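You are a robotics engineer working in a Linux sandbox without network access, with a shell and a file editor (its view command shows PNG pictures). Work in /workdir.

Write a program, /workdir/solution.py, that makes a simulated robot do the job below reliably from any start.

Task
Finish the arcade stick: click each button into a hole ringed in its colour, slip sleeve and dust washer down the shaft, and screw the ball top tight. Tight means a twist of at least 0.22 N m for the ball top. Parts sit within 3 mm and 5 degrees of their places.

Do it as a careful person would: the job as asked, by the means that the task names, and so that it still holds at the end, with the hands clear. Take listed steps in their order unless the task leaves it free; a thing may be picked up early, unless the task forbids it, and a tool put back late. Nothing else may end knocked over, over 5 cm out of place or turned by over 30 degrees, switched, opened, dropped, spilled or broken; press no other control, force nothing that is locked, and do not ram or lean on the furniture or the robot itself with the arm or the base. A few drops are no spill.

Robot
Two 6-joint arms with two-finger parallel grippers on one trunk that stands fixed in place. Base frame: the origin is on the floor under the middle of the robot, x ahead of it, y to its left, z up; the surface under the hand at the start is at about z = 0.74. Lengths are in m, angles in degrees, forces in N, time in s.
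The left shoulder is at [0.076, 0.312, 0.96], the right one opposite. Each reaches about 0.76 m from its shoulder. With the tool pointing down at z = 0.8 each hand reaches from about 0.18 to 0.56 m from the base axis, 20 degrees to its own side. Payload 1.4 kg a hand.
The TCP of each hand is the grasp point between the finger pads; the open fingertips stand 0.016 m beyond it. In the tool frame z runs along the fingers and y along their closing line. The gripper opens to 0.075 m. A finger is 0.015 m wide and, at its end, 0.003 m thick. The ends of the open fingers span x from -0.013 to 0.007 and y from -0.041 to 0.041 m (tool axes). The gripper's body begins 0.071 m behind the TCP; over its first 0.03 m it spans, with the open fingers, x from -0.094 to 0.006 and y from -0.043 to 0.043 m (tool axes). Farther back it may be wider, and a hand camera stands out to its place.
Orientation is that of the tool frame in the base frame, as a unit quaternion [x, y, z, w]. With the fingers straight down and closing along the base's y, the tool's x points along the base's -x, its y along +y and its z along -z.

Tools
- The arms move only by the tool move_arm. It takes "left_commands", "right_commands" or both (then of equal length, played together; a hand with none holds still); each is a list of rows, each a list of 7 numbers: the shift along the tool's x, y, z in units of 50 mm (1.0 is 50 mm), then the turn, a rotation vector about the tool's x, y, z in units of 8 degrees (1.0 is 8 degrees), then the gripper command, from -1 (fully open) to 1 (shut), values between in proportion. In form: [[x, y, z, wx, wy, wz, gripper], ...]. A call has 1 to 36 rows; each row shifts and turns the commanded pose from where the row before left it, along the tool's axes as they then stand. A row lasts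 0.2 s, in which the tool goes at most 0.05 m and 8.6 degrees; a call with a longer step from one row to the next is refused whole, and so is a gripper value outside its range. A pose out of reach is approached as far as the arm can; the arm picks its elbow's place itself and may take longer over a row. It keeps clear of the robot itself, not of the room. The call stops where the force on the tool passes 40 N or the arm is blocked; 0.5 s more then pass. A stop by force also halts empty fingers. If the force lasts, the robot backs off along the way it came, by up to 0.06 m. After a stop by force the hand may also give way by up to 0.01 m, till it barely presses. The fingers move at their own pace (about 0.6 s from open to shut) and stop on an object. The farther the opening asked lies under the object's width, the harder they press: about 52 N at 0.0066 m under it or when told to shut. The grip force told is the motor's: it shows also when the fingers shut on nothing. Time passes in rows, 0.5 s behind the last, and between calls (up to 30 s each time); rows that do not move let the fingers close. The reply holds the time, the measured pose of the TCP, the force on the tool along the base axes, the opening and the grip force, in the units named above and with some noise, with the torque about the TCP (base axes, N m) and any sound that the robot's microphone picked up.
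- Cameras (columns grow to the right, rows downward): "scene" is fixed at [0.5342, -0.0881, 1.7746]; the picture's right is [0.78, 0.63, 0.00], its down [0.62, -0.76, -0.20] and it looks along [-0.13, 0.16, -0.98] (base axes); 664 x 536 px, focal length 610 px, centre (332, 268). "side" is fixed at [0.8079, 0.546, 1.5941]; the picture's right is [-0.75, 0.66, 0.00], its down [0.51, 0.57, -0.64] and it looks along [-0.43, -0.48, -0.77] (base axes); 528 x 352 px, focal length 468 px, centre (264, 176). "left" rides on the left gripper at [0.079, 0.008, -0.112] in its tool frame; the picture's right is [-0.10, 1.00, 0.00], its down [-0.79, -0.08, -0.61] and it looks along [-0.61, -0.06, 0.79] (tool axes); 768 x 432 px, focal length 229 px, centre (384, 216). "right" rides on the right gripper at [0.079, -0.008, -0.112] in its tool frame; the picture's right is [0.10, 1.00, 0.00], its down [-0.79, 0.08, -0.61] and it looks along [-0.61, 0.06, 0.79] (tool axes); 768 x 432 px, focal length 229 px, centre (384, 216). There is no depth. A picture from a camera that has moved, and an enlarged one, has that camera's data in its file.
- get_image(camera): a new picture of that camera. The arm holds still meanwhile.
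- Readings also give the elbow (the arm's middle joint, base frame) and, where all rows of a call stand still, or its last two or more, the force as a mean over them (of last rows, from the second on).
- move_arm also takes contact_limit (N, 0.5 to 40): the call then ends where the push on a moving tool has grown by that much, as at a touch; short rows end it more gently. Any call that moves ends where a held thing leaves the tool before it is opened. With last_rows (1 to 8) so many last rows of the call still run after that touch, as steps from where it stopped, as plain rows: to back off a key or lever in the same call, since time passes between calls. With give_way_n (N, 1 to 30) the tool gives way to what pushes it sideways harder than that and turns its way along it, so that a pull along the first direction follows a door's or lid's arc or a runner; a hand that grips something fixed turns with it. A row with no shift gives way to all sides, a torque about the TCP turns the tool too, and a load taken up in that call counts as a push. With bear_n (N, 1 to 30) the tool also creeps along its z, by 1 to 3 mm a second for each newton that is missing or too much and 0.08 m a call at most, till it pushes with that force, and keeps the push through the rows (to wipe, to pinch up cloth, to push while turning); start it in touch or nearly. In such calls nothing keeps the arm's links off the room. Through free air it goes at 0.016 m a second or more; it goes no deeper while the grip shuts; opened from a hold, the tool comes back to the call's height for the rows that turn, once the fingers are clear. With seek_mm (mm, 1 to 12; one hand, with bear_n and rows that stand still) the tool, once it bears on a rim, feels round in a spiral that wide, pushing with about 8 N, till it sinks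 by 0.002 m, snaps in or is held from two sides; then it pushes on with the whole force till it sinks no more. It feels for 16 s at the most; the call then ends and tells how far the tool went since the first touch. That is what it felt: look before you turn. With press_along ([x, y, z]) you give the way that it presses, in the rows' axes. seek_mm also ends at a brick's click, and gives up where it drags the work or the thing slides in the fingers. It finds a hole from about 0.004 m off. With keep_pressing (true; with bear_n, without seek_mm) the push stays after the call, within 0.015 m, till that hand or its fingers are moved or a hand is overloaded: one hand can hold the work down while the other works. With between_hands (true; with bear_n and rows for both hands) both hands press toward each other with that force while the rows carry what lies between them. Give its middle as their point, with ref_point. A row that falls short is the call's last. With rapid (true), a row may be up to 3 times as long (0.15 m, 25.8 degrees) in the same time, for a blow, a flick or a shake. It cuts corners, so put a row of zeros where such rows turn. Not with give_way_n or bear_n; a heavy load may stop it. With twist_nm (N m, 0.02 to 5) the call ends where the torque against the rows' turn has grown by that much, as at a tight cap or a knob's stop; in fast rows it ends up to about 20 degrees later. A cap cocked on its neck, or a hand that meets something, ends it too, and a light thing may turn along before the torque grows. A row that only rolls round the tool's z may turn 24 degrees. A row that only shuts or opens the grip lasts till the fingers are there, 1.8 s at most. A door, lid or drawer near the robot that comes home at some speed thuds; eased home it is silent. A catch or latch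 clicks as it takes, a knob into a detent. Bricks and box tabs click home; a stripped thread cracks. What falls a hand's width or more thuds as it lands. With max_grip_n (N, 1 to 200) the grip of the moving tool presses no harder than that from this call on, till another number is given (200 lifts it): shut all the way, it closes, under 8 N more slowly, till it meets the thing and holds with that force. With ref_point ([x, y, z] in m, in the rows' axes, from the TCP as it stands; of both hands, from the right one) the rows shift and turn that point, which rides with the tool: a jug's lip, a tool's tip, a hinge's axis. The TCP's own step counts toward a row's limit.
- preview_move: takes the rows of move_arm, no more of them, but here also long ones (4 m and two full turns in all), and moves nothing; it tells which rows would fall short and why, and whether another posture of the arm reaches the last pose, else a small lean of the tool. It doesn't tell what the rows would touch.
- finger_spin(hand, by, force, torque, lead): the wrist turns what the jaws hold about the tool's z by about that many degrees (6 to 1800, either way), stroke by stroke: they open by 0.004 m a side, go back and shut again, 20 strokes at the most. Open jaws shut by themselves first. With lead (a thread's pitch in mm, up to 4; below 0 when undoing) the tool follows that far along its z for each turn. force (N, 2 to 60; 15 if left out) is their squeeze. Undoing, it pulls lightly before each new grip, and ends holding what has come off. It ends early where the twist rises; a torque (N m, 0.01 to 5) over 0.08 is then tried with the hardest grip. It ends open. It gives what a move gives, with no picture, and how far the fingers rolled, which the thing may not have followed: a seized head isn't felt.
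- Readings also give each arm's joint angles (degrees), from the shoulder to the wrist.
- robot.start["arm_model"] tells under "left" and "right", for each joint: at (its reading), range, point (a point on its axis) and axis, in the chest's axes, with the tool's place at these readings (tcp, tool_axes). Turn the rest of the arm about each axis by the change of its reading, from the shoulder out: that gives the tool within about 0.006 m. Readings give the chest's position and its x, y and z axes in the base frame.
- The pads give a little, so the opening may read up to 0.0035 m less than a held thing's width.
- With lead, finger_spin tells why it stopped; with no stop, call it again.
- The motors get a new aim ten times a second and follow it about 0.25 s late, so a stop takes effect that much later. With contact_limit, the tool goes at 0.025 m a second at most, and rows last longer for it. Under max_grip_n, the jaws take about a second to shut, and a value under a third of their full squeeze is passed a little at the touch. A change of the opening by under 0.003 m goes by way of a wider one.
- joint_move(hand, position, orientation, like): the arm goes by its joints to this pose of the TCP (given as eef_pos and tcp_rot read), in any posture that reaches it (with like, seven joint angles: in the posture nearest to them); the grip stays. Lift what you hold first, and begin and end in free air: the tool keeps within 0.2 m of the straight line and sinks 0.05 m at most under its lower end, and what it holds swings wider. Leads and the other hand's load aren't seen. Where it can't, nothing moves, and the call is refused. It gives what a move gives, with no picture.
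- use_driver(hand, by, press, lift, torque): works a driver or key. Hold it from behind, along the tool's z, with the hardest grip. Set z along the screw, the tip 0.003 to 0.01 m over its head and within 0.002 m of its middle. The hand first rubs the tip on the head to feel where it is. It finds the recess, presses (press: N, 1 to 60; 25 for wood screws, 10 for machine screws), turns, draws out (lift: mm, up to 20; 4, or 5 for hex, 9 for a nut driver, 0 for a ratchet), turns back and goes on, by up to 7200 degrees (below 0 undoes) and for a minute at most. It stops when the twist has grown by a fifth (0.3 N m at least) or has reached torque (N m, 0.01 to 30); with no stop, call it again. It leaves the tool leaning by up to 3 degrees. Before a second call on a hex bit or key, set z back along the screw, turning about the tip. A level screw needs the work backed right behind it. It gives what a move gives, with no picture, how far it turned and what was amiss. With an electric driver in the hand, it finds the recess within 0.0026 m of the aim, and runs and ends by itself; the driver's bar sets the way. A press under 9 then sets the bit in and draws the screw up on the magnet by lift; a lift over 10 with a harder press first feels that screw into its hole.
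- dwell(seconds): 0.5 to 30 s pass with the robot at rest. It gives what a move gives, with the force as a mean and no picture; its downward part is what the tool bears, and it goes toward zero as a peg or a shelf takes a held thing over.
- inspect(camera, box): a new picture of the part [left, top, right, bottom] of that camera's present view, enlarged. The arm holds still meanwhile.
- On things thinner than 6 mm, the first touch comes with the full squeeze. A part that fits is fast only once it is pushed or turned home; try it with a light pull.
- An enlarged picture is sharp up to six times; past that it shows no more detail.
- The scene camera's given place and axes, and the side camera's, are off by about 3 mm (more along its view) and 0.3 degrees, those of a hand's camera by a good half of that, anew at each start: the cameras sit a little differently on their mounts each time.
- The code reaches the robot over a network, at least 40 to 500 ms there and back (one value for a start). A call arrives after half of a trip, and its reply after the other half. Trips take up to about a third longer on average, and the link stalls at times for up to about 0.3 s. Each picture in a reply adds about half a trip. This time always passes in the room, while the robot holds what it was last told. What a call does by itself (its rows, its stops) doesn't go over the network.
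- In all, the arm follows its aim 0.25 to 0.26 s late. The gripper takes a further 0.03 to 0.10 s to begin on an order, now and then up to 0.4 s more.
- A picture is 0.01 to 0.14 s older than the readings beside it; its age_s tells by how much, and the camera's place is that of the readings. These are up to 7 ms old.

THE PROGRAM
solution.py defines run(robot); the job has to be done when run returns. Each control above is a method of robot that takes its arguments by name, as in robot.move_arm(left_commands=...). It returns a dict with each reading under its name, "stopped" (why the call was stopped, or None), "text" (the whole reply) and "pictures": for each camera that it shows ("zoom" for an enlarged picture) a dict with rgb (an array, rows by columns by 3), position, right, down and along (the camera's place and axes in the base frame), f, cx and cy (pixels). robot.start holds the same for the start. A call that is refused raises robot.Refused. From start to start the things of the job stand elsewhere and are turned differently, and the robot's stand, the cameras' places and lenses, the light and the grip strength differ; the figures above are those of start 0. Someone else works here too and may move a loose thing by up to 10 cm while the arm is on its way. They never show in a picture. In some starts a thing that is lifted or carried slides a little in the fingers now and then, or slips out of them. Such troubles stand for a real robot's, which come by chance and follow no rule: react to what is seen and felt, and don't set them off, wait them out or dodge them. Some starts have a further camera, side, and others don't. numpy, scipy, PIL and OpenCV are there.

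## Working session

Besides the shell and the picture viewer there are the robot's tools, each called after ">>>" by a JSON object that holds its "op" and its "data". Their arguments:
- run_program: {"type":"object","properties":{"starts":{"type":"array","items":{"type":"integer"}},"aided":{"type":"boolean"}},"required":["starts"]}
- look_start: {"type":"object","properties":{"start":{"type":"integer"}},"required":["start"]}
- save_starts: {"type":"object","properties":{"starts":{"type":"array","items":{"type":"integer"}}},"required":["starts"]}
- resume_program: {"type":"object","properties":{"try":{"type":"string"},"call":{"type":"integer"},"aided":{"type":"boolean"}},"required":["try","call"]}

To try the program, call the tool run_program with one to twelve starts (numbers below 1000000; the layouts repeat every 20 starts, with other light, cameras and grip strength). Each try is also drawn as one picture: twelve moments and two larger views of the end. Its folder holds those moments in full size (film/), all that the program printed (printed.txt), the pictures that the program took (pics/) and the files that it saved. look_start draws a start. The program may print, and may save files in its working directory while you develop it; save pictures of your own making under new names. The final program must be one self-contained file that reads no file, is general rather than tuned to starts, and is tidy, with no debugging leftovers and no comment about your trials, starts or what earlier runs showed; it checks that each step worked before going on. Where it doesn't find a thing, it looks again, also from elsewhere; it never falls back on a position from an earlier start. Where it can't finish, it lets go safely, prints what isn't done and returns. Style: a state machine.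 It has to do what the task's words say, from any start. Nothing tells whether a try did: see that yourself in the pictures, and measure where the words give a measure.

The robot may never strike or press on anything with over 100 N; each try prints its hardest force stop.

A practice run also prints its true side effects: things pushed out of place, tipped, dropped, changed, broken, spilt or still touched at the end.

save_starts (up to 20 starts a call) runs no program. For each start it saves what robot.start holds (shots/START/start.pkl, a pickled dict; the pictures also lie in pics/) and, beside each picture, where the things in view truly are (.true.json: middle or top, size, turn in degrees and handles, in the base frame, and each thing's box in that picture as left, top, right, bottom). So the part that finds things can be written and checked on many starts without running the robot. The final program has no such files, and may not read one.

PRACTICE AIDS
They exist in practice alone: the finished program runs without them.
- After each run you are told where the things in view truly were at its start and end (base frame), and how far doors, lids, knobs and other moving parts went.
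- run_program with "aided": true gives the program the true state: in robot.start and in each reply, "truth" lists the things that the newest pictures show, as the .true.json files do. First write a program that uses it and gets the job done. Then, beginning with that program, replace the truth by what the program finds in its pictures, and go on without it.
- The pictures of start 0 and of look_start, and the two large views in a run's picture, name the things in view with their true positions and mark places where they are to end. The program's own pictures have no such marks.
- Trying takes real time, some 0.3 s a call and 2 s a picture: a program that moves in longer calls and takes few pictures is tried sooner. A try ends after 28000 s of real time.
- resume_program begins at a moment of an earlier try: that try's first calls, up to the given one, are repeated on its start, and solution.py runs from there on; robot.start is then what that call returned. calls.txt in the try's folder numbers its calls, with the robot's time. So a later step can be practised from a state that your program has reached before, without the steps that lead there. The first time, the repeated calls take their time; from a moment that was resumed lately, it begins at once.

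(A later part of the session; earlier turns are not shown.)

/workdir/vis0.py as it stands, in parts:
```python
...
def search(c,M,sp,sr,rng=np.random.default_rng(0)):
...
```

>>> {"op": "run_program", "data": {"starts": [40,41,42,43,44,45,46,47,48,49,50,51]}}

```text
start 40: the program ran to its end; ended at 697 s after 549 calls; force stops 0; side effects: none; picture: runs/015_start40/film.png
truly, at the start (base frame, m): arcade stick case middle [0.486, 0.047, 0.79], turned -88.0 degrees; shaft sleeve middle [0.557, 0.254, 0.761], turned 92.0 degrees; dust washer middle [0.543, 0.303, 0.76], turned 92.0 degrees; red arcade button middle [0.491, -0.143, 0.762], turned 92.0 degrees; green arcade button middle [0.413, 0.234, 0.762], turned 92.0 degrees; yellow arcade button middle [0.429, -0.21, 0.762], turned 92.0 degrees; blue arcade button middle [0.475, 0.3, 0.762], turned 92.0 degrees; blue arcade button middle [0.427, -0.146, 0.762], turned 92.0 degrees; red arcade button middle [0.411, 0.298, 0.762], turned 92.0 degrees; green arcade button middle [0.477, 0.236, 0.762], turned 92.0 degrees; yellow arcade button middle [0.493, -0.207, 0.762], turned 92.0 degrees; white arcade button middle [0.553, -0.141, 0.762], turned 92.0 degrees; white arcade button middle [0.555, -0.205, 0.762], turned 92.0 degrees; ball top middle [0.528, 0.223, 0.764], turned 92.0 degrees
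truly, at the end (base frame, m): arcade stick case middle [0.486, 0.047, 0.79], turned -88.0 degrees; shaft sleeve middle [0.477, 0.132, 0.811], turned 56.0 degrees; dust washer middle [0.477, 0.131, 0.799], turned 71.0 degrees; red arcade button middle [0.46, -0.022, 0.792], turned 106.0 degrees; green arcade button middle [0.443, 0.058, 0.792], turned 69.0 degrees; yellow arcade button middle [0.456, -0.062, 0.792], turned 109.0 degrees; blue arcade button middle [0.459, 0.018, 0.792], turned 57.0 degrees; blue arcade button middle [0.506, -0.02, 0.792], turned 101.0 degrees; red arcade button middle [0.489, 0.059, 0.792], turned 63.0 degrees; green arcade button middle [0.502, -0.06, 0.792], turned 62.0 degrees; yellow arcade button middle [0.505, 0.02, 0.792], turned 116.0 degrees; white arcade button middle [0.553, 0.002, 0.792], turned 105.0 degrees; white arcade button middle [0.555, -0.042, 0.792], turned 109.0 degrees; ball top middle [0.476, 0.132, 0.84], turned 127.0 degrees

start 41: the program ran to its end; ended at 606 s after 569 calls; force stops 0; side effects: none; picture: runs/015_start41/film.png
truly, at the start (base frame, m): arcade stick case middle [0.455, 0.077, 0.79], turned -88.0 degrees; shaft sleeve middle [0.528, 0.284, 0.761], turned 92.0 degrees; dust washer middle [0.514, 0.333, 0.76], turned 92.0 degrees; red arcade button middle [0.458, -0.113, 0.762], turned 92.0 degrees; green arcade button middle [0.384, 0.265, 0.762], turned 92.0 degrees; yellow arcade button middle [0.396, -0.178, 0.762], turned 92.0 degrees; blue arcade button middle [0.446, 0.331, 0.762], turned 92.0 degrees; blue arcade button middle [0.394, -0.114, 0.762], turned 92.0 degrees; red arcade button middle [0.382, 0.329, 0.762], turned 92.0 degrees; green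 arcade button middle [0.448, 0.267, 0.762], turned 92.0 degrees; yellow arcade button middle [0.46, -0.177, 0.762], turned 92.0 degrees; white arcade button middle [0.52, -0.111, 0.762], turned 92.0 degrees; white arcade button middle [0.522, -0.175, 0.762], turned 92.0 degrees; ball top middle [0.498, 0.253, 0.764], turned 92.0 degrees
truly, at the end (base frame, m): arcade stick case middle [0.454, 0.077, 0.79], turned -88.0 degrees; shaft sleeve middle [0.446, 0.161, 0.811], turned 63.0 degrees; dust washer middle [0.446, 0.161, 0.799], turned 68.0 degrees; red arcade button middle [0.428, 0.008, 0.792], turned 107.0 degrees; green arcade button middle [0.412, 0.087, 0.792], turned 67.0 degrees; yellow arcade button middle [0.423, -0.032, 0.792], turned 109.0 degrees; blue arcade button middle [0.427, 0.048, 0.792], turned 52.0 degrees; blue arcade button middle [0.474, 0.009, 0.792], turned 99.0 degrees; red arcade button middle [0.458, 0.089, 0.792], turned 58.0 degrees; green arcade button middle [0.469, -0.031, 0.792], turned 58.0 degrees; yellow arcade button middle [0.473, 0.049, 0.792], turned 115.0 degrees; white arcade button middle [0.521, 0.031, 0.792], turned 114.0 degrees; white arcade button middle [0.523, -0.013, 0.792], turned 129.0 degrees; ball top middle [0.445, 0.161, 0.84], turned -23.0 degrees

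start 42: the program ran to its end; ended at 709 s after 581 calls; force stops 0; side effects: none; picture: runs/015_start42/film.png
truly, at the start (base frame, m): arcade stick case middle [0.481, -0.024, 0.79], turned -88.0 degrees; shaft sleeve middle [0.551, 0.184, 0.761], turned 92.0 degrees; dust washer middle [0.537, 0.232, 0.76], turned 92.0 degrees; red arcade button middle [0.487, -0.214, 0.762], turned 92.0 degrees; green arcade button middle [0.408, 0.163, 0.762], turned 92.0 degrees; yellow arcade button middle [0.426, -0.281, 0.762], turned 92.0 degrees; blue arcade button middle [0.469, 0.229, 0.762], turned 92.0 degrees; blue arcade button middle [0.423, -0.217, 0.762], turned 92.0 degrees; red arcade button middle [0.405, 0.227, 0.762], turned 92.0 degrees; green arcade button middle [0.472, 0.165, 0.762], turned 92.0 degrees; yellow arcade button middle [0.49, -0.278, 0.762], turned 92.0 degrees; white arcade button middle [0.549, -0.212, 0.762], turned 92.0 degrees; white arcade button middle [0.552, -0.276, 0.762], turned 92.0 degrees; ball top middle [0.522, 0.152, 0.764], turned 92.0 degrees
truly, at the end (base frame, m): arcade stick case middle [0.481, -0.024, 0.79], turned -88.0 degrees; shaft sleeve middle [0.472, 0.061, 0.811], turned 57.0 degrees; dust washer middle [0.472, 0.061, 0.799], turned 71.0 degrees; red arcade button middle [0.456, -0.093, 0.792], turned 109.0 degrees; green arcade button middle [0.498, -0.131, 0.792], turned 60.0 degrees; yellow arcade button middle [0.452, -0.133, 0.792], turned 113.0 degrees; blue arcade button middle [0.454, -0.053, 0.792], turned 58.0 degrees; blue arcade button middle [0.502, -0.091, 0.792], turned 104.0 degrees; red arcade button middle [0.485, -0.012, 0.792], turned 68.0 degrees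; green arcade button middle [0.439, -0.014, 0.792], turned 68.0 degrees; yellow arcade button middle [0.5, -0.051, 0.792], turned 119.0 degrees; white arcade button middle [0.549, -0.069, 0.792], turned 106.0 degrees; white arcade button middle [0.551, -0.113, 0.792], turned 111.0 degrees; ball top middle [0.472, 0.061, 0.84], turned 50.0 degrees

start 43: the program ran to its end; ended at 674 s after 558 calls; force stops 0; side effects: none; picture: runs/015_start43/film.png
truly, at the start (base frame, m): arcade stick case middle [0.433, 0.048, 0.79], turned -88.0 degrees; shaft sleeve middle [0.504, 0.256, 0.761], turned 92.0 degrees; dust washer middle [0.49, 0.305, 0.76], turned 92.0 degrees; red arcade button middle [0.438, -0.141, 0.762], turned 92.0 degrees; green arcade button middle [0.36, 0.236, 0.762], turned 92.0 degrees; yellow arcade button middle [0.376, -0.208, 0.762], turned 92.0 degrees; blue arcade button middle [0.422, 0.302, 0.762], turned 92.0 degrees; blue arcade button middle [0.374, -0.144, 0.762], turned 92.0 degrees; red arcade button middle [0.358, 0.3, 0.762], turned 92.0 degrees; green arcade button middle [0.424, 0.238, 0.762], turned 92.0 degrees; yellow arcade button middle [0.44, -0.205, 0.762], turned 92.0 degrees; white arcade button middle [0.499, -0.139, 0.762], turned 92.0 degrees; white arcade button middle [0.502, -0.203, 0.762], turned 92.0 degrees; ball top middle [0.475, 0.225, 0.764], turned 92.0 degrees; kit board middle [0.433, 0.048, 0.751], turned -88.0 degrees
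truly, at the end (base frame, m): arcade stick case middle [0.432, 0.048, 0.79], turned -88.0 degrees; shaft sleeve middle [0.424, 0.132, 0.811], turned 72.0 degrees; dust washer middle [0.424, 0.132, 0.799], turned 67.0 degrees; red arcade button middle [0.407, -0.021, 0.792], turned 108.0 degrees; green arcade button middle [0.39, 0.058, 0.792], turned 67.0 degrees; yellow arcade button middle [0.402, -0.061, 0.792], turned 110.0 degrees; blue arcade button middle [0.405, 0.019, 0.792], turned 52.0 degrees; blue arcade button middle [0.453, -0.019, 0.792], turned 101.0 degrees; red arcade button middle [0.436, 0.06, 0.792], turned 59.0 degrees; green arcade button middle [0.448, -0.06, 0.792], turned 58.0 degrees; yellow arcade button middle [0.451, 0.021, 0.792], turned 118.0 degrees; white arcade button middle [0.5, 0.002, 0.792], turned 105.0 degrees; white arcade button middle [0.502, -0.042, 0.792], turned 94.0 degrees; ball top middle [0.423, 0.133, 0.84], turned -23.0 degrees; red t-shirt middle [0.626, 0.503, 0.809], its own corners (two of the hem, then the upper outer ends) [[0.785, 0.544, 0.798], [0.783, 0.454, 0.8], [0.679, 0.402, 0.809], [0.684, 0.603, 0.808]], the middle of its top edge [0.807, 0.499, 0.785], 28% lying open; teal t-shirt middle [0.626, 0.503, 0.789], its own corners (two of the hem, then the upper outer ends) [[0.785, 0.545, 0.786], [0.783, 0.453, 0.787], [0.679, 0.402, 0.788], [0.684, 0.603, 0.788]], the middle of its top edge [0.81, 0.499, 0.781], 29% lying open

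start 44: the program ran to its end; ended at 650 s after 498 calls; force stops 0; side effects: none; picture: runs/015_start44/film.png
truly, at the start (base frame, m): arcade stick case middle [0.379, -0.006, 0.79], turned -88.0 degrees; shaft sleeve middle [0.451, 0.202, 0.761], turned 92.0 degrees; dust washer middle [0.437, 0.25, 0.76], turned 92.0 degrees; red arcade button middle [0.383, -0.195, 0.762], turned 92.0 degrees; green arcade button middle [0.307, 0.182, 0.762], turned 92.0 degrees; yellow arcade button middle [0.321, -0.261, 0.762], turned 92.0 degrees; blue arcade button middle [0.369, 0.248, 0.762], turned 92.0 degrees; blue arcade button middle [0.319, -0.197, 0.762], turned 92.0 degrees; red arcade button middle [0.305, 0.246, 0.762], turned 92.0 degrees; green arcade button middle [0.371, 0.184, 0.762], turned 92.0 degrees; yellow arcade button middle [0.385, -0.259, 0.762], turned 92.0 degrees; white arcade button middle [0.445, -0.194, 0.762], turned 92.0 degrees; white arcade button middle [0.447, -0.258, 0.762], turned 92.0 degrees; ball top middle [0.422, 0.171, 0.764], turned 92.0 degrees; kit board middle [0.379, -0.006, 0.751], turned -88.0 degrees
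truly, at the end (base frame, m): arcade stick case middle [0.379, -0.005, 0.79], turned -88.0 degrees; shaft sleeve middle [0.37, 0.08, 0.811], turned 67.0 degrees; dust washer middle [0.371, 0.079, 0.799], turned 64.0 degrees; red arcade button middle [0.353, -0.074, 0.792], turned 112.0 degrees; green arcade button middle [0.337, 0.006, 0.792], turned 70.0 degrees; yellow arcade button middle [0.348, -0.114, 0.792], turned 117.0 degrees; blue arcade button middle [0.352, -0.034, 0.792], turned 52.0 degrees; blue arcade button middle [0.399, -0.072, 0.792], turned 104.0 degrees; red arcade button middle [0.382, 0.007, 0.792], turned 61.0 degrees; green arcade button middle [0.394, -0.112, 0.792], turned 61.0 degrees; yellow arcade button middle [0.398, -0.032, 0.792], turned 124.0 degrees; white arcade button middle [0.446, -0.051, 0.792], turned 110.0 degrees; white arcade button middle [0.448, -0.094, 0.792], turned 114.0 degrees; ball top middle [0.37, 0.08, 0.84], turned 104.0 degrees; red t-shirt middle [0.626, 0.453, 0.809], its own corners (two of the hem, then the upper outer ends) [[0.785, 0.494, 0.798], [0.783, 0.404, 0.8], [0.679, 0.352, 0.809], [0.684, 0.553, 0.808]], the middle of its top edge [0.807, 0.449, 0.785], 28% lying open; teal t-shirt middle [0.627, 0.453, 0.789], its own corners (two of the hem, then the upper outer ends) [[0.785, 0.495, 0.786], [0.783, 0.403, 0.787], [0.679, 0.352, 0.788], [0.684, 0.553, 0.788]], the middle of its top edge [0.81, 0.449, 0.781], 29% lying open

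start 45: the program ran to its end; ended at 529 s after 507 calls; force stops 0; side effects: none; picture: runs/015_start45/film.png
truly, at the start (base frame, m): arcade stick case middle [0.44, 0.034, 0.79], turned -93.0 degrees; shaft sleeve middle [0.528, 0.234, 0.761], turned 87.0 degrees; dust washer middle [0.518, 0.284, 0.76], turned 87.0 degrees; red arcade button middle [0.429, -0.156, 0.762], turned 87.0 degrees; green arcade button middle [0.383, 0.227, 0.762], turned 87.0 degrees; yellow arcade button middle [0.362, -0.217, 0.762], turned 87.0 degrees; blue arcade button middle [0.45, 0.287, 0.762], turned 87.0 degrees; blue arcade button middle [0.365, -0.153, 0.762], turned 87.0 degrees; red arcade button middle [0.387, 0.29, 0.762], turned 87.0 degrees; green arcade button middle [0.447, 0.223, 0.762], turned 87.0 degrees; yellow arcade button middle [0.426, -0.22, 0.762], turned 87.0 degrees; white arcade button middle [0.491, -0.159, 0.762], turned 87.0 degrees; white arcade button middle [0.488, -0.223, 0.762], turned 87.0 degrees; ball top middle [0.497, 0.206, 0.764], turned 87.0 degrees; kit board middle [0.44, 0.034, 0.751], turned -93.0 degrees
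truly, at the end (base frame, m): arcade stick case middle [0.437, 0.034, 0.79], turned -92.0 degrees; shaft sleeve middle [0.435, 0.119, 0.811], turned 58.0 degrees; dust washer middle [0.435, 0.118, 0.799], turned 63.0 degrees; red arcade button middle [0.407, -0.033, 0.792], turned 104.0 degrees; green arcade button middle [0.396, 0.048, 0.792], turned 64.0 degrees; yellow arcade button middle [0.4, -0.073, 0.792], turned 104.0 degrees; blue arcade button middle [0.409, 0.007, 0.792], turned 49.0 degrees; blue arcade button middle [0.453, -0.034, 0.792], turned 96.0 degrees; red arcade button middle [0.442, 0.046, 0.792], turned 56.0 degrees; green arcade button middle [0.446, -0.074, 0.792], turned 55.0 degrees; yellow arcade button middle [0.455, 0.006, 0.792], turned 114.0 degrees; white arcade button middle [0.502, -0.016, 0.792], turned 102.0 degrees; white arcade button middle [0.5, -0.06, 0.792], turned 107.0 degrees; ball top middle [0.434, 0.119, 0.84], turned -28.0 degrees

start 46: the program ran to its end; ended at 660 s after 590 calls; force stops 0; side effects: none; picture: runs/015_start46/film.png
truly, at the start (base frame, m): arcade stick case middle [0.373, 0.005, 0.79], turned -90.0 degrees; shaft sleeve middle [0.449, 0.211, 0.761], turned 90.0 degrees; dust washer middle [0.437, 0.26, 0.76], turned 90.0 degrees; red arcade button middle [0.372, -0.185, 0.762], turned 90.0 degrees; green arcade button middle [0.306, 0.195, 0.762], turned 90.0 degrees; yellow arcade button middle [0.309, -0.249, 0.762], turned 90.0 degrees; blue arcade button middle [0.369, 0.259, 0.762], turned 90.0 degrees; blue arcade button middle [0.308, -0.185, 0.762], turned 90.0 degrees; red arcade button middle [0.305, 0.259, 0.762], turned 90.0 degrees; green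 arcade button middle [0.37, 0.195, 0.762], turned 90.0 degrees; yellow arcade button middle [0.373, -0.249, 0.762], turned 90.0 degrees; white arcade button middle [0.434, -0.184, 0.762], turned 90.0 degrees; white arcade button middle [0.435, -0.248, 0.762], turned 90.0 degrees; ball top middle [0.42, 0.181, 0.764], turned 90.0 degrees; kit board middle [0.373, 0.005, 0.751], turned -90.0 degrees
truly, at the end (base frame, m): arcade stick case middle [0.374, 0.005, 0.79], turned -90.0 degrees; shaft sleeve middle [0.368, 0.091, 0.811], turned 46.0 degrees; dust washer middle [0.368, 0.091, 0.799], turned 62.0 degrees; red arcade button middle [0.346, -0.063, 0.792], turned 110.0 degrees; green arcade button middle [0.332, 0.017, 0.792], turned 67.0 degrees; yellow arcade button middle [0.34, -0.103, 0.792], turned 114.0 degrees; blue arcade button middle [0.346, -0.023, 0.792], turned 49.0 degrees; blue arcade button middle [0.392, -0.062, 0.792], turned 101.0 degrees; red arcade button middle [0.378, 0.017, 0.792], turned 58.0 degrees; green arcade button middle [0.386, -0.102, 0.792], turned 56.0 degrees; yellow arcade button middle [0.392, -0.022, 0.792], turned 121.0 degrees; white arcade button middle [0.44, -0.042, 0.792], turned 107.0 degrees; white arcade button middle [0.44, -0.086, 0.792], turned 112.0 degrees; ball top middle [0.367, 0.09, 0.84], turned 112.0 degrees; red t-shirt middle [0.626, 0.453, 0.809], its own corners (two of the hem, then the upper outer ends) [[0.785, 0.494, 0.798], [0.783, 0.404, 0.8], [0.679, 0.352, 0.809], [0.684, 0.553, 0.808]], the middle of its top edge [0.807, 0.449, 0.785], 28% lying open; teal t-shirt middle [0.627, 0.453, 0.789], its own corners (two of the hem, then the upper outer ends) [[0.785, 0.495, 0.786], [0.783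, 0.403, 0.787], [0.679, 0.352, 0.788], [0.684, 0.553, 0.788]], the middle of its top edge [0.81, 0.449, 0.781], 29% lying open

start 47: the program ran to its end; ended at 645 s after 496 calls; force stops 0; side effects: none; picture: runs/015_start47/film.png
truly, at the start (base frame, m): arcade stick case middle [0.392, -0.012, 0.79], turned -87.0 degrees; shaft sleeve middle [0.461, 0.196, 0.761], turned 93.0 degrees; dust washer middle [0.447, 0.244, 0.76], turned 93.0 degrees; red arcade button middle [0.399, -0.202, 0.762], turned 93.0 degrees; green arcade button middle [0.318, 0.175, 0.762], turned 93.0 degrees; yellow arcade button middle [0.338, -0.269, 0.762], turned 93.0 degrees; blue arcade button middle [0.379, 0.241, 0.762], turned 93.0 degrees; blue arcade button middle [0.335, -0.205, 0.762], turned 93.0 degrees; red arcade button middle [0.315, 0.239, 0.762], turned 93.0 degrees; green arcade button middle [0.382, 0.177, 0.762], turned 93.0 degrees; yellow arcade button middle [0.401, -0.266, 0.762], turned 93.0 degrees; white arcade button middle [0.461, -0.199, 0.762], turned 93.0 degrees; white arcade button middle [0.463, -0.263, 0.762], turned 93.0 degrees; ball top middle [0.432, 0.165, 0.764], turned 93.0 degrees; kit board middle [0.392, -0.012, 0.751], turned -87.0 degrees
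truly, at the end (base frame, m): arcade stick case middle [0.392, -0.011, 0.79], turned -87.0 degrees; shaft sleeve middle [0.382, 0.073, 0.811], turned 55.0 degrees; dust washer middle [0.382, 0.073, 0.799], turned 66.0 degrees; red arcade button middle [0.367, -0.081, 0.792], turned 111.0 degrees; green arcade button middle [0.349, -0.002, 0.792], turned 72.0 degrees; yellow arcade button middle [0.363, -0.121, 0.792], turned 116.0 degrees; blue arcade button middle [0.365, -0.041, 0.792], turned 54.0 degrees; blue arcade button middle [0.413, -0.079, 0.792], turned 105.0 degrees; red arcade button middle [0.395, 0.001, 0.792], turned 62.0 degrees; green arcade button middle [0.409, -0.119, 0.792], turned 62.0 degrees; yellow arcade button middle [0.411, -0.039, 0.792], turned 123.0 degrees; white arcade button middle [0.46, -0.056, 0.792], turned 110.0 degrees; white arcade button middle [0.462, -0.1, 0.792], turned 113.0 degrees; ball top middle [0.381, 0.073, 0.84], turned 105.0 degrees; red t-shirt middle [0.626, 0.453, 0.809], its own corners (two of the hem, then the upper outer ends) [[0.785, 0.494, 0.798], [0.783, 0.404, 0.8], [0.679, 0.352, 0.809], [0.684, 0.553, 0.808]], the middle of its top edge [0.807, 0.449, 0.785], 28% lying open; teal t-shirt middle [0.627, 0.453, 0.789], its own corners (two of the hem, then the upper outer ends) [[0.785, 0.495, 0.786], [0.783, 0.403, 0.787], [0.679, 0.352, 0.788], [0.684, 0.553, 0.788]], the middle of its top edge [0.81, 0.449, 0.781], 29% lying open

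start 48: the program ran to its end; ended at 742 s after 524 calls; force stops 0; side effects: none; picture: runs/015_start48/film.png
truly, at the start (base frame, m): arcade stick case middle [0.426, -0.006, 0.79], turned -94.0 degrees; shaft sleeve middle [0.518, 0.193, 0.761], turned 86.0 degrees; dust washer middle [0.509, 0.243, 0.76], turned 86.0 degrees; red arcade button middle [0.411, -0.195, 0.762], turned 86.0 degrees; green arcade button middle [0.373, 0.188, 0.762], turned 86.0 degrees; yellow arcade button middle [0.343, -0.255, 0.762], turned 86.0 degrees; blue arcade button middle [0.442, 0.248, 0.762], turned 86.0 degrees; blue arcade button middle [0.347, -0.191, 0.762], turned 86.0 degrees; red arcade button middle [0.378, 0.252, 0.762], turned 86.0 degrees; green arcade button middle [0.437, 0.184, 0.762], turned 86.0 degrees; yellow arcade button middle [0.407, -0.259, 0.762], turned 86.0 degrees; white arcade button middle [0.473, -0.2, 0.762], turned 86.0 degrees; white arcade button middle [0.469, -0.263, 0.762], turned 86.0 degrees; ball top middle [0.486, 0.165, 0.764], turned 86.0 degrees; kit board middle [0.426, -0.006, 0.751], turned -94.0 degrees
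truly, at the end (base frame, m): arcade stick case middle [0.424, -0.005, 0.79], turned -93.0 degrees; shaft sleeve middle [0.423, 0.08, 0.811], turned 61.0 degrees; dust washer middle [0.424, 0.08, 0.799], turned 64.0 degrees; red arcade button middle [0.392, -0.071, 0.792], turned 104.0 degrees; green arcade button middle [0.383, 0.009, 0.792], turned 64.0 degrees; yellow arcade button middle [0.384, -0.111, 0.792], turned 108.0 degrees; blue arcade button middle [0.395, -0.032, 0.792], turned 50.0 degrees; blue arcade button middle [0.438, -0.074, 0.792], turned 97.0 degrees; red arcade button middle [0.429, 0.007, 0.792], turned 57.0 degrees; green arcade button middle [0.43, -0.114, 0.792], turned 55.0 degrees; yellow arcade button middle [0.441, -0.034, 0.792], turned 115.0 degrees; white arcade button middle [0.487, -0.057, 0.792], turned 103.0 degrees; white arcade button middle [0.485, -0.1, 0.792], turned 106.0 degrees; ball top middle [0.423, 0.08, 0.84], turned -28.0 degrees; red t-shirt middle [0.626, 0.453, 0.809], its own corners (two of the hem, then the upper outer ends) [[0.785, 0.494, 0.798], [0.783, 0.404, 0.8], [0.679, 0.352, 0.809], [0.684, 0.553, 0.808]], the middle of its top edge [0.807, 0.449, 0.785], 28% lying open; teal t-shirt middle [0.627, 0.453, 0.789], its own corners (two of the hem, then the upper outer ends) [[0.785, 0.495, 0.786], [0.783, 0.403, 0.787], [0.679, 0.352, 0.788], [0.684, 0.553, 0.788]], the middle of its top edge [0.81, 0.449, 0.781], 29% lying open

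start 49: the program ran to its end; ended at 729 s after 571 calls; force stops 0; side effects: none; picture: runs/015_start49/film.png
truly, at the start (base frame, m): arcade stick case middle [0.395, 0.04, 0.79], turned -84.0 degrees; shaft sleeve middle [0.452, 0.252, 0.761], turned 96.0 degrees; dust washer middle [0.435, 0.3, 0.76], turned 96.0 degrees; red arcade button middle [0.413, -0.149, 0.762], turned 96.0 degrees; green arcade button middle [0.31, 0.223, 0.762], turned 96.0 degrees; yellow arcade button middle [0.356, -0.219, 0.762], turned 96.0 degrees; blue arcade button middle [0.367, 0.293, 0.762], turned 96.0 degrees; blue arcade button middle [0.349, -0.155, 0.762], turned 96.0 degrees; red arcade button middle [0.304, 0.286, 0.762], turned 96.0 degrees; green arcade button middle [0.374, 0.229, 0.762], turned 96.0 degrees; yellow arcade button middle [0.42, -0.212, 0.762], turned 96.0 degrees; white arcade button middle [0.475, -0.142, 0.762], turned 96.0 degrees; white arcade button middle [0.481, -0.206, 0.762], turned 96.0 degrees; ball top middle [0.425, 0.22, 0.764], turned 96.0 degrees; red t-shirt middle [0.627, 0.503, 0.809], its own corners (two of the hem, then the upper outer ends) [[0.785, 0.544, 0.798], [0.783, 0.453, 0.8], [0.68, 0.402, 0.809], [0.684, 0.602, 0.808]], the middle of its top edge [0.807, 0.499, 0.785], 28% lying open
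truly, at the end (base frame, m): arcade stick case middle [0.39, 0.04, 0.79], turned -83.0 degrees; shaft sleeve middle [0.374, 0.123, 0.811], turned 45.0 degrees; dust washer middle [0.374, 0.123, 0.799], turned 67.0 degrees; red arcade button middle [0.37, -0.031, 0.792], turned 114.0 degrees; green arcade button middle [0.346, 0.047, 0.792], turned 73.0 degrees; yellow arcade button middle [0.369, -0.071, 0.792], turned 117.0 degrees; blue arcade button middle [0.365, 0.009, 0.792], turned 54.0 degrees; blue arcade button middle [0.416, -0.025, 0.792], turned 107.0 degrees; red arcade button middle [0.392, 0.052, 0.792], turned 63.0 degrees; green arcade button middle [0.415, -0.066, 0.792], turned 63.0 degrees; yellow arcade button middle [0.411, 0.014, 0.792], turned 124.0 degrees; white arcade button middle [0.461, 0.001, 0.792], turned 112.0 degrees; white arcade button middle [0.466, -0.043, 0.792], turned 116.0 degrees; ball top middle [0.373, 0.124, 0.84], turned 53.0 degrees; red t-shirt middle [0.627, 0.503, 0.809], its own corners (two of the hem, then the upper outer ends) [[0.785, 0.544, 0.798], [0.783, 0.453, 0.8], [0.68, 0.402, 0.809], [0.684, 0.602, 0.808]], the middle of its top edge [0.807, 0.499, 0.785], 28% lying open; teal t-shirt middle [0.627, 0.503, 0.789], its own corners (two of the hem, then the upper outer ends) [[0.785, 0.544, 0.786], [0.783, 0.453, 0.787], [0.68, 0.402, 0.788], [0.684, 0.602, 0.788]], the middle of its top edge [0.81, 0.499, 0.781], 29% lying open

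start 50: the program ran to its end; ended at 643 s after 589 calls; force stops 0; side effects: none; picture: runs/015_start50/film.png
truly, at the start (base frame, m): arcade stick case middle [0.434, 0.055, 0.79], turned -83.0 degrees; shaft sleeve middle [0.488, 0.268, 0.761], turned 97.0 degrees; dust washer middle [0.47, 0.315, 0.76], turned 97.0 degrees; red arcade button middle [0.454, -0.134, 0.762], turned 97.0 degrees; green arcade button middle [0.346, 0.237, 0.762], turned 97.0 degrees; yellow arcade button middle [0.397, -0.204, 0.762], turned 97.0 degrees; blue arcade button middle [0.403, 0.308, 0.762], turned 97.0 degrees; blue arcade button middle [0.39, -0.141, 0.762], turned 97.0 degrees; red arcade button middle [0.339, 0.3, 0.762], turned 97.0 degrees; green arcade button middle [0.41, 0.244, 0.762], turned 97.0 degrees; yellow arcade button middle [0.461, -0.197, 0.762], turned 97.0 degrees; white arcade button middle [0.515, -0.126, 0.762], turned 97.0 degrees; white arcade button middle [0.522, -0.19, 0.762], turned 97.0 degrees; ball top middle [0.461, 0.235, 0.764], turned 97.0 degrees; kit board middle [0.434, 0.055, 0.751], turned -83.0 degrees; red t-shirt middle [0.626, 0.503, 0.809], its own corners (two of the hem, then the upper outer ends) [[0.785, 0.544, 0.798], [0.783, 0.454, 0.8], [0.679, 0.402, 0.809], [0.684, 0.603, 0.808]], the middle of its top edge [0.807, 0.499, 0.785], 28% lying open
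truly, at the end (base frame, m): arcade stick case middle [0.433, 0.055, 0.79], turned -83.0 degrees; shaft sleeve middle [0.418, 0.139, 0.811], turned 68.0 degrees; dust washer middle [0.418, 0.138, 0.799], turned 71.0 degrees; red arcade button middle [0.413, -0.016, 0.792], turned 112.0 degrees; green arcade button middle [0.39, 0.062, 0.792], turned 73.0 degrees; yellow arcade button middle [0.412, -0.056, 0.792], turned 115.0 degrees; blue arcade button middle [0.409, 0.024, 0.792], turned 57.0 degrees; blue arcade button middle [0.459, -0.01, 0.792], turned 107.0 degrees; red arcade button middle [0.436, 0.068, 0.792], turned 66.0 degrees; green arcade button middle [0.458, -0.051, 0.792], turned 64.0 degrees; yellow arcade button middle [0.454, 0.029, 0.792], turned 122.0 degrees; white arcade button middle [0.504, 0.015, 0.792], turned 111.0 degrees; white arcade button middle [0.509, -0.028, 0.792], turned 112.0 degrees; ball top middle [0.417, 0.139, 0.84], turned 49.0 degrees; red t-shirt middle [0.626, 0.503, 0.809], its own corners (two of the hem, then the upper outer ends) [[0.785, 0.544, 0.798], [0.783, 0.454, 0.8], [0.679, 0.402, 0.809], [0.684, 0.603, 0.808]], the middle of its top edge [0.807, 0.499, 0.785], 28% lying open; teal t-shirt middle [0.626, 0.503, 0.789], its own corners (two of the hem, then the upper outer ends) [[0.785, 0.545, 0.786], [0.783, 0.453, 0.787], [0.679, 0.402, 0.788], [0.684, 0.603, 0.788]], the middle of its top edge [0.81, 0.499, 0.781], 29% lying open

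start 51: the program ran to its end; ended at 768 s after 551 calls; force stops 0; side effects: none; picture: runs/015_start51/film.png
truly, at the start (base frame, m): arcade stick case middle [0.424, -0.055, 0.79], turned -91.0 degrees; shaft sleeve middle [0.506, 0.148, 0.761], turned 89.0 degrees; dust washer middle [0.495, 0.197, 0.76], turned 89.0 degrees; red arcade button middle [0.418, -0.245, 0.762], turned 89.0 degrees; green arcade button middle [0.361, 0.136, 0.762], turned 89.0 degrees; yellow arcade button middle [0.353, -0.308, 0.762], turned 89.0 degrees; blue arcade button middle [0.427, 0.199, 0.762], turned 89.0 degrees; blue arcade button middle [0.354, -0.244, 0.762], turned 89.0 degrees; red arcade button middle [0.363, 0.2, 0.762], turned 89.0 degrees; green arcade button middle [0.425, 0.135, 0.762], turned 89.0 degrees; yellow arcade button middle [0.417, -0.309, 0.762], turned 89.0 degrees; white arcade button middle [0.48, -0.246, 0.762], turned 89.0 degrees; white arcade button middle [0.479, -0.31, 0.762], turned 89.0 degrees; ball top middle [0.475, 0.119, 0.764], turned 89.0 degrees; frame bar middle [0.52, 0.619, 0.749], turned -180.0 degrees; red t-shirt middle [0.626, 0.403, 0.809], its own corners (two of the hem, then the upper outer ends) [[0.785, 0.444, 0.798], [0.783, 0.354, 0.8], [0.679, 0.302, 0.809], [0.684, 0.503, 0.808]], the middle of its top edge [0.807, 0.399, 0.785], 28% lying open
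truly, at the end (base frame, m): arcade stick case middle [0.42, -0.055, 0.79], turned -90.0 degrees; shaft sleeve middle [0.415, 0.03, 0.811], turned 60.0 degrees; dust washer middle [0.415, 0.031, 0.799], turned 67.0 degrees; red arcade button middle [0.392, -0.123, 0.792], turned 109.0 degrees; green arcade button middle [0.433, -0.163, 0.792], turned 58.0 degrees; yellow arcade button middle [0.387, -0.163, 0.792], turned 114.0 degrees; blue arcade button middle [0.392, -0.083, 0.792], turned 57.0 degrees; blue arcade button middle [0.438, -0.123, 0.792], turned 104.0 degrees; red arcade button middle [0.424, -0.043, 0.792], turned 64.0 degrees; green arcade button middle [0.378, -0.043, 0.792], turned 68.0 degrees; yellow arcade button middle [0.438, -0.083, 0.792], turned 121.0 degrees; white arcade button middle [0.486, -0.102, 0.792], turned 106.0 degrees; white arcade button middle [0.486, -0.146, 0.792], turned 111.0 degrees; ball top middle [0.414, 0.03, 0.84], turned 117.0 degrees; red t-shirt middle [0.626, 0.403, 0.809], its own corners (two of the hem, then the upper outer ends) [[0.785, 0.444, 0.798], [0.783, 0.354, 0.8], [0.679, 0.302, 0.809], [0.684, 0.503, 0.808]], the middle of its top edge [0.807, 0.399, 0.785], 28% lying open; teal t-shirt middle [0.627, 0.403, 0.789], its own corners (two of the hem, then the upper outer ends) [[0.785, 0.445, 0.786], [0.783, 0.353, 0.787], [0.679, 0.302, 0.788], [0.684, 0.503, 0.788]], the middle of its top edge [0.81, 0.399, 0.781], 29% lying open
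```

```bash
cd /workdir && cat > st.py <<'EOF'
import sys,re,glob,collections
for r in sorted(sum([glob.glob('runs/'+a+'*') for a in sys.argv[1:]],[])):
    L=[l.rstrip() for l in open(r+'/printed.txt') if l.strip()]
    st=collections.Counter(); cur=''; notes=[]; tz=[]; heard=collections.Counter(); bo=collections.Counter()
    for l in L:
        if l.startswith('=='):
            w=l.split(); cur=w[2]; st[cur]+=1; n=w[1]; what=' '.join(w[3:5])
            if cur=='back_off': bo[what]+=1
        if l.startswith(('Setback','Not done','Trace')): notes.append(n+' '+l)
        if cur=='tighten' and ' Tz ' in l: tz.append(float(l.split(' Tz ')[1].split()[0]))
        m=re.search(r"heard[^']*",l)
        if m: heard[(cur,m.group(0)[:50])]+=1
        if cur in('carry','line_up','back_off') and ' fit ' in l and 'moved' in l:
            v=[float(x) for x in re.search(r'moved\(([^)]*)',l).group(1).split()]; a=[float(x) for x in re.search(r'ax\(([^)]*)',l).group(1).split()]
            if max(map(abs,v))>3 or abs(a[1])>5: notes.append(cur+' '+l.strip())
    print(r[5:],L[-1],'| fin' if any('finished' in l for l in L) else '| NOT FIN','Tz',tz and max(tz),dict(bo),dict(heard))
    for x in notes: print('    ',x)
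EOF
python st.py 015
```

```text
015_start40 END calls 549 wall 832 | fin Tz 0.51 {'ball top': 2} {('press', 'heard: snap'): 10}
015_start41 END calls 569 wall 797 | fin Tz 0.53 {'blue button': 2, 'yellow button': 1, 'white button': 1} {('press', 'heard: snap'): 10}
     #311 Setback in approach: the white button isn't where it was seen
015_start42 END calls 581 wall 876 | fin Tz 0.47 {'white button': 1} {('press', 'heard: snap'): 10}
015_start43 END calls 558 wall 875 | fin Tz 0.45 {'blue button': 1, 'yellow button': 2} {('press', 'heard: snap'): 10}
     #346 Setback in approach: the white button isn't where it was seen
015_start44 END calls 498 wall 835 | fin Tz 0.47 {'red button': 1} {('press', 'heard: snap'): 10}
015_start45 END calls 507 wall 737 | fin Tz 0.47 {} {('press', 'heard: snap'): 10}
015_start46 END calls 590 wall 794 | fin Tz 0.53 {'sleeve left': 1} {('press', 'heard: snap'): 10}
     #6 Setback in plan: the left fingertips can't be made out
     #31 Setback in plan: the left fingertips can't be made out
015_start47 END calls 496 wall 812 | fin Tz 0.46 {} {('press', 'heard: snap'): 10}
015_start48 END calls 524 wall 861 | fin Tz 0.46 {'red button': 1, 'blue button': 1} {('press', 'heard: snap'): 10}
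015_start49 END calls 571 wall 926 | fin Tz 0.43 {'yellow button': 1, 'green button': 1} {('press', 'heard: snap'): 10}
015_start50 END calls 589 wall 832 | fin Tz 0.49 {'white button': 1, 'sleeve left': 1} {('press', 'heard: snap'): 10}
015_start51 END calls 551 wall 927 | fin Tz 0.45 {'red button': 1} {('press', 'heard: snap'): 10}
     #76 Setback in approach: the green button isn't where it was seen
```

```bash
cd /workdir && for a in "41 311" "43 346" "51 76"; do set -- $a; echo "--- $1"; grep -v '^$' runs/015_start$1/printed.txt | grep -A16 "== #$2 approach" | cut -c1-420; grep -m1 '    case' runs/015_start$1/printed.txt | cut -c1-700; done; grep -v '^$' runs/015_start46/printed.txt | head -60 | cut -c1-160
```

```text
--- 41
== #311 approach white button right (66.0 -48.0) lean 31 swing 0 tries 0
  #312 257s r at(58.4 -188.6 19.5) lag(1.8 2.2 2.9) 0.6 F(0.0 0.5 0.9) Tz -0.03 w 41.5 elb 89  
    #313 pnp 194 0.82 jump(1.8 -1.5 4.5) 1.3
    #314 fit white button None
Setback in approach: the white button isn't where it was seen
== #314 retreat white button right (66.0 -48.0) lean 31 swing 0 tries 0
  #315 259s r at(58.4 -190.4 21.9) lag(0.0 1.8 0.9) 0.3 F(0.0 0.3 -0.1) Tz -0.03 w 53.2 elb 90  
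  #316 260s r at(56.8 -191.9 93.6) lag(-1.6 -1.5 -6.4) 0.7 F(-3.7 -1.6 -1.1) Tz -0.01 w 53.2 elb 82  
== #316 survey white button right (66.0 -48.0) lean 31 swing 0 tries 0
  #317 263s r at(-206.2 -382.7 162.1) lag(3.0 2.1 0.1) 0.4 F(1.9 0.4 1.3) Tz -0.03 w 53.2 elb 118  
    case (454.3 75.5 798.0) [('white', '(30.8 -234.4 -50.0)', 0), ('white', '(60.6 -253.0 -50.0)', 0), ('dust ', '(65.5 253.7 -39.0)', 0), ('ball ', '(48.5 175.8 -50.0)', 0), ('sleev', '(78.3 205.7 -50.0)', 0)]
== #321 plan white button right (66.0 -48.0) lean 31 swing 0 tries 0
  #322 267s r at(-51.7 -152.1 108.8) lag(-1.7 -2.1 -1.2) 0.5 F(-1.2 -1.2 -0.1) Tz -0.01 w 53.2 elb 87  
    #323 pnp 282 0.92 jump(0.3 3.0 -3.3) 1.1
== #323 approach white button right (66.0 -92.0) lean 26 swing 0 tries 0
  #324 269s r at(58.1 -250.7 19.3) lag(0.9 1.8 2.4) 0.4 F(-0.9 0.6 0.4) Tz 0.01 w 41.6 elb 87  
    #325 pnp 123 0.99 jump(2.7 -0.6 1.7) 1.7
    case (454.3 75.6 798.0) [('red b', '(-65.8 255.2 -50.0)', 0), ('red b', '(-1.5 -190.0 -50.0)', 0), ('yello', '(-1.1 -254.0 -50.0)', 0), ('yello', '(-65.4 -254.0 -50.0)', 0), ('blue ', '(-65.5 -190.0 -50.0)', 0), ('blue ', '(-1.6 255.7 -50.0)', 0), ('green', '(-1.0 191.7 -50.0)', 0), ('green', '(-66.0 192.0 -50.0)', 0), ('white', '(60.6 -189.2 -50.0)', 0), ('white', '(61.1 -253.4 -50.0)', 0), ('dust ', '(65.5 253.7 -39.0)', 0), ('ball ', '(47.8 175.5 -50.0)', 0), ('sleev', '(77.9 205.8 -50.0)', 0)]
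--- 43
== #346 approach white button right (66.0 -92.0) lean 21 swing 0 tries 0
  #347 334s r at(60.6 -253.3 21.5) lag(3.0 0.7 4.3) 0.7 F(0.4 0.8 0.5) Tz -0.03 w 41.3 elb 87  
    #348 pnp 123 0.95 jump(2.8 -3.2 2.0) 0.9
    #349 fit white button None
Setback in approach: the white button isn't where it was seen
== #349 retreat white button right (66.0 -92.0) lean 21 swing 0 tries 0
  #350 335s r at(63.3 -256.4 23.5) lag(3.0 0.7 4.3) 0.5 F(-0.8 0.2 0.6) Tz -0.02 w 53.4 elb 87  
  #351 337s r at(63.7 -257.2 96.4) lag(0.4 -0.7 -3.6) 0.5 F(-0.6 -0.5 -0.7) Tz -0.03 w 53.4 elb 77  
== #351 survey white button right (66.0 -92.0) lean 21 swing 0 tries 0
  #352 340s r at(-190.3 -383.5 161.6) lag(3.4 0.6 -0.4) 0.4 F(0.9 0.9 -1.0) Tz -0.03 w 53.4 elb 117  
    case (436.6 55.9 798.0) [('white', '(54.0 -191.1 -50.0)', 0), ('dust ', '(67.0 254.9 -39.0)', 0), ('ball ', '(48.2 176.2 -50.0)', 0), ('sleev', '(80.1 210.9 -50.0)', 0)]
== #356 plan white button right (66.0 -92.0) lean 21 swing 0 tries 0
  #357 344s r at(-50.9 -151.4 109.1) lag(-0.9 -1.4 -0.9) 0.6 F(-3.7 -2.4 -1.0) Tz -0.04 w 53.4 elb 97  
    #358 pnp 258 0.96 jump(-1.3 3.4 -1.1) 1.0
== #358 approach white button right (66.0 -92.0) lean 21 swing 0 tries 0
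  #359 347s r at(52.0 -190.3 20.7) lag(0.5 1.6 3.5) 0.4 F(-2.3 -0.9 0.8) Tz 0.00 w 41.3 elb 84  
    #360 pnp 192 0.85 jump(0.2 -1.8 0.9) 0.6
    case (436.5 56.0 798.0) [('red b', '(-66.4 257.0 -50.0)', 0), ('red b', '(-1.8 -189.9 -50.0)', 0), ('yello', '(-2.0 -253.7 -50.0)', 0), ('yello', '(-65.8 -253.9 -50.0)', 0), ('blue ', '(-2.0 257.1 -50.0)', 0), ('blue ', '(-65.8 -190.0 -50.0)', 0), ('green', '(-66.2 193.3 -50.0)', 0), ('green', '(-1.8 193.3 -50.0)', 0), ('white', '(60.2 -189.5 -50.0)', 0), ('white', '(60.2 -253.5 -50.0)', 0), ('dust ', '(67.0 254.9 -39.0)', 0), ('ball ', '(48.2 176.2 -50.0)', 0), ('sleev', '(80.3 210.7 -50.0)', 0)]
--- 51
== #76 approach green button right (12.0 -108.0) lean 22 swing 0 tries 0
  #77 83s r at(-65.8 188.9 21.5) lag(0.4 0.5 4.3) 0.5 F(-1.1 -2.3 1.1) Tz -0.01 w 47.3 elb 61  
    #78 pnp 74 0.93 jump(-2.3 1.2 -0.3) 0.9
    #79 fit green button None
Setback in approach: the green button isn't where it was seen
== #79 retreat green button right (12.0 -108.0) lean 22 swing 0 tries 0
  #80 85s r at(-67.9 189.8 19.1) lag(0.6 0.3 2.2) 0.4 F(1.1 0.1 0.2) Tz -0.02 w 59.3 elb 61  
  #81 87s r at(-68.0 188.8 97.1) lag(-0.1 -1.0 -2.9) 0.3 F(3.2 4.5 -0.4) Tz -0.02 w 59.3 elb 47  
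== #81 survey green button right (12.0 -108.0) lean 22 swing 0 tries 0
  #82 92s r at(-164.3 -391.9 160.6) lag(-2.9 1.2 -1.4) 0.3 F(-2.2 2.2 -1.2) Tz -0.05 w 59.3 elb 110  
    case (423.7 -51.4 798.0) [('red b', '(-64.0 256.0 -50.0)', 0), ('red b', '(-0.9 -190.2 -50.0)', 0), ('yello', '(-2.6 -253.6 -50.0)', 0), ('blue ', '(-0.0 256.0 -50.0)', 0), ('green', '(-0.5 191.8 -50.0)', 0), ('green', '(-40.3 210.6 -50.0)', 0), ('white', '(60.9 -190.4 -50.0)', 0), ('white', '(59.8 -253.6 -50.0)', 0), ('dust ', '(67.0 253.7 -39.0)', 0), ('ball ', '(49.1 175.1 -50.0)', 0), ('sleev', '(79.2 205.8 -
== #86 plan green button right (12.0 -108.0) lean 22 swing 0 tries 0
  #87 97s r at(-50.8 -150.7 109.6) lag(-0.8 -0.7 -0.4) 0.2 F(2.9 0.1 -0.1) Tz 0.02 w 59.3 elb 114  
    #88 pnp 523 0.98 jump(2.4 -3.4 2.6) 0.8
== #88 approach yellow button right (18.0 -28.0) lean 10 swing 0 tries 0
  #89 100s r at(-2.6 -253.7 20.3) lag(0.8 -0.1 2.8) 0.6 F(1.0 0.4 0.8) Tz -0.01 w 47.2 elb 106  
    #90 pnp 363 0.98 jump(0.8 -0.0 -0.2) 0.8
    case (423.7 -51.4 798.0) [('red b', '(-64.0 256.0 -50.0)', 0), ('red b', '(-0.9 -190.2 -50.0)', 0), ('yello', '(-2.7 -253.1 -50.0)', 0), ('yello', '(-66.6 -253.1 -50.0)', 0), ('blue ', '(0.0 256.0 -50.0)', 0), ('blue ', '(-66.0 -190.0 -50.0)', 0), ('green', '(-64.7 190.8 -50.0)', 0), ('green', '(0.0 192.0 -50.0)', 0), ('white', '(60.0 -190.0 -50.0)', 0), ('white', '(59.8 -253.7 -50.0)', 0), ('dust ', '(67.0 253.7 -39.0)', 0), ('ball ', '(49.1 175.1 -50.0)', 0), ('sleev', '(79.2 205.8 -50.0)', 0)]
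== #0 survey None None None lean 0.0 swing 0.0 tries 0
  #1 3s l at(254.5 393.4 959.8) lag(-0.5 -0.8 -0.2) 0.3 F(0.6 0.8 0.6) Tz 0.04 w 75.1 elb 116  
  #2 5s r at(255.1 -385.8 960.7) lag(0.1 -0.0 0.7) 0.4 F(-1.3 1.7 -0.8) Tz -0.06 w 75.0 elb 116  
    case (369.7 4.2 798.0) [('red b', '(-2.5 -189.9 -50.0)', 0), ('red b', '(-67.2 255.5 -50.0)', 0), ('yello', '(-66.6 -254.6 -50.0)', 0), ('yello', '(-2.8 -25
== #6 plan None None None lean 0.0 swing 0.0 tries 0
  #7 9s l at(-66.8 371.2 82.4) lag(0.4 0.7 0.4) 0.4 F(-0.3 1.4 1.3) Tz -0.04 w 75.1 elb 122  
  #9 10s l at(-66.9 371.3 82.5) lag(0.3 0.8 0.5) 0.4 F(-0.8 1.1 0.1) Tz -0.04 w 75.1 elb 122  
  #11 11s l at(-67.4 370.9 80.6) lag(-0.2 0.4 -1.4) 0.3 F(0.4 0.2 0.0) Tz 0.00 w 20.6 elb 123  
    calib left False (0.0 0.0 0.0)
  #13 13s l at(-116.5 389.8 59.5) lag(0.5 -1.0 -2.5) 0.3 F(1.6 0.7 0.9) Tz 0.03 w 20.6 elb 134  
  #15 14s l at(-116.3 389.9 59.3) lag(0.7 -0.9 -2.7) 0.3 F(0.2 -0.3 -0.7) Tz -0.01 w 75.1 elb 134  
  #17 16s l at(-116.6 389.8 59.2) lag(0.4 -1.0 -2.8) 0.3 F(0.5 -0.9 -1.0) Tz -0.02 w 20.3 elb 134  
    calib left False (0.0 0.0 0.0)
  #19 18s l at(-36.4 351.4 110.3) lag(0.9 1.2 -1.7) 0.5 F(-3.0 -0.7 -2.0) Tz -0.05 w 20.3 elb 112  
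  #21 19s l at(-35.7 351.5 109.7) lag(1.6 1.3 -2.3) 0.4 F(-0.8 0.1 -0.7) Tz -0.02 w 75.2 elb 112  
  #23 21s l at(-36.1 351.5 109.8) lag(1.2 1.3 -2.2) 0.2 F(-0.2 0.2 0.1) Tz -0.01 w 20.0 elb 112  
    calib left False (0.0 0.0 0.0)
Setback in plan: the left fingertips can't be made out
== #24 retreat green button left (-42.0 12.0) lean 10 swing 0.0 tries 0
  #25 22s l at(-36.1 351.7 109.8) lag(1.2 1.5 -2.2) 0.2 F(-0.1 -0.3 -0.5) Tz 0.02 w 32.0 elb 112  
  #26 23s l at(-35.6 352.8 108.4) lag(0.5 1.1 -1.4) 0.2 F(-2.6 -1.2 0.6) Tz 0.03 w 32.0 elb 112  
== #26 survey green button left (-42.0 12.0) lean 10 swing 0.0 tries 0
  #27 24s l at(-110.3 389.1 159.4) lag(1.8 -1.7 -2.6) 0.1 F(2.0 0.2 1.1) Tz 0.00 w 32.0 elb 116  
    case (369.7 4.2 798.0) [('red b', '(-3.0 -190.3 -50.0)', 0), ('red b', '(-67.2 255.5 -50.0)', 0), ('yello', '(-66.6 -254.6 -50.0)', 0), ('yello', '(-2.8 -25
== #31 plan green button left (-42.0 12.0) lean 10 swing 0.0 tries 0
  #32 28s l at(-66.5 369.2 82.6) lag(0.7 -1.2 0.6) 0.5 F(-0.5 0.7 0.7) Tz -0.01 w 32.0 elb 122  
  #34 29s l at(-66.8 369.0 82.6) lag(0.4 -1.4 0.6) 0.5 F(-0.1 0.2 0.2) Tz -0.01 w 75.0 elb 122  
  #36 31s l at(-68.2 368.8 81.2) lag(-1.0 -1.7 -0.8) 0.2 F(-0.2 -0.4 0.9) Tz 0.00 w 19.7 elb 123  
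    calib left False (0.0 0.0 0.0)
  #38 32s l at(-117.9 391.2 59.5) lag(-0.8 0.4 -2.5) 0.4 F(1.7 0.8 -1.1) Tz 0.02 w 19.7 elb 134  
  #40 34s l at(-118.1 391.1 59.4) lag(-1.0 0.3 -2.6) 0.3 F(0.9 0.4 -0.2) Tz 0.01 w 74.7 elb 134  
  #42 35s l at(-117.8 390.7 59.3) lag(-0.7 -0.1 -2.7) 0.4 F(0.6 0.9 0.2) Tz 0.00 w 19.6 elb 135  
    calib left False (0.0 0.0 0.0)
  #44 37s l at(-37.6 350.9 110.6) lag(-0.3 0.7 -1.4) 0.5 F(-2.0 -0.1 -0.9) Tz -0.02 w 19.6 elb 112  
  #46 38s l at(-37.3 350.6 110.8) lag(0.0 0.4 -1.2) 0.4 F(-1.0 0.4 -0.2) Tz 0.02 w 75.0 elb 112  
  #48 40s l at(-38.0 350.7 110.8) lag(-0.7 0.5 -1.2) 0.2 F(-0.2 0.2 0.4) Tz 0.00 w 20.3 elb 112  
    calib left False (0.0 0.0 0.0)
Setback in plan: the left fingertips can't be made out
== #49 retreat red button left (4.0 12.0) lean 10 swing 0.0 tries 0
  #50 41s l at(-37.9 350.9 110.9) lag(-0.6 0.7 -1.1) 0.2 F(-0.1 0.2 -0.7) Tz -0.01 w 32.3 elb 112  
  #51 42s l at(-38.0 351.6 110.7) lag(-0.1 0.7 -0.2) 0.1 F(0.3 0.3 -1.0) Tz 0.02 w 32.3 elb 112  
== #51 survey red button left (4.0 12.0) lean 10 swing 0.0 tries 0
  #52 44s l at(-111.1 390.0 162.7) lag(1.0 -0.7 0.7) 0.1 F(-1.2 -0.3 -2.7) Tz 0.06 w 32.3 elb 115  
    case (369.7 4.2 798.0) [('red b', '(-3.0 -190.3 -50.0)', 0), ('red b', '(-67.2 255.5 -50.0)', 0), ('yello', '(-66.6 -254.6 -50.0)', 0), ('yello', '(-2.8 -25
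== #56 plan red button left (4.0 12.0) lean 10 swing 0.0 tries 0
  #57 47s l at(-67.4 371.0 82.6) lag(-0.2 0.5 0.6) 0.5 F(0.4 -0.8 1.6) Tz 0.00 w 32.3 elb 123  
  #59 48s l at(-67.3 369.7 82.8) lag(-0.1 -0.8 0.8) 0.3 F(0.5 0.4 0.6) Tz -0.03 w 75.0 elb 123  
  #61 50s l at(-68.7 369.5 80.5) lag(-1.5 -1.0 -1.5) 0.3 F(0.9 -0.7 -0.7) Tz 0.00 w 20.4 elb 123  
    calib left False (0.0 0.0 0.0)
  #63 52s l at(-118.0 391.2 61.9) lag(-1.0 0.4 -0.1) 0.4 F(2.7 -0.3 -0.2) Tz 0.02 w 20.4 elb 134  
  #65 53s l at(-118.4 390.5 62.0) lag(-1.4 -0.3 0.0) 0.3 F(-0.7 -0.3 -0.6) Tz -0.01 w 74.7 elb 134  
  #67 55s l at(-118.1 390.5 62.0) lag(-1.1 -0.3 0.0) 0.2 F(0.8 0.5 0.2) Tz -0.02 w 20.1 elb 134  
    calib left False (0.0 0.0 0.0)
  #69 56s l at(-38.4 349.5 111.0) lag(-1.1 -0.8 -1.0) 0.4 F(-2.6 0.6 -0.5) Tz -0.05 w 20.1 elb 112  
  #71 58s l at(-38.2 349.1 111.3) lag(-0.9 -1.2 -0.7) 0.2 F(-0.7 -0.1 0.5) Tz -0.03 w 75.0 elb 112  
  #73 59s l at(-38.2 349.4 111.3) lag(-0.9 -0.9 -0.7) 0.2 F(-0.6 -0.2 -0.3) Tz -0.02 w 20.1 elb 112  
    calib left True (-3.2 0.0 4.3)
  #75 62s l at(-52.6 70.7 111.5) lag(-2.6 0.7 1.5) 0.4 F(0.1 0.7 0.6) Tz -0.03 w 20.1 elb 112  
    #76 pnp 400 0.79 jump(0.7 11.5 -7.0) 4.4
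== #76 approach green button left (12.0 -108.0) lean 20 swing 0.0 tries 0
```

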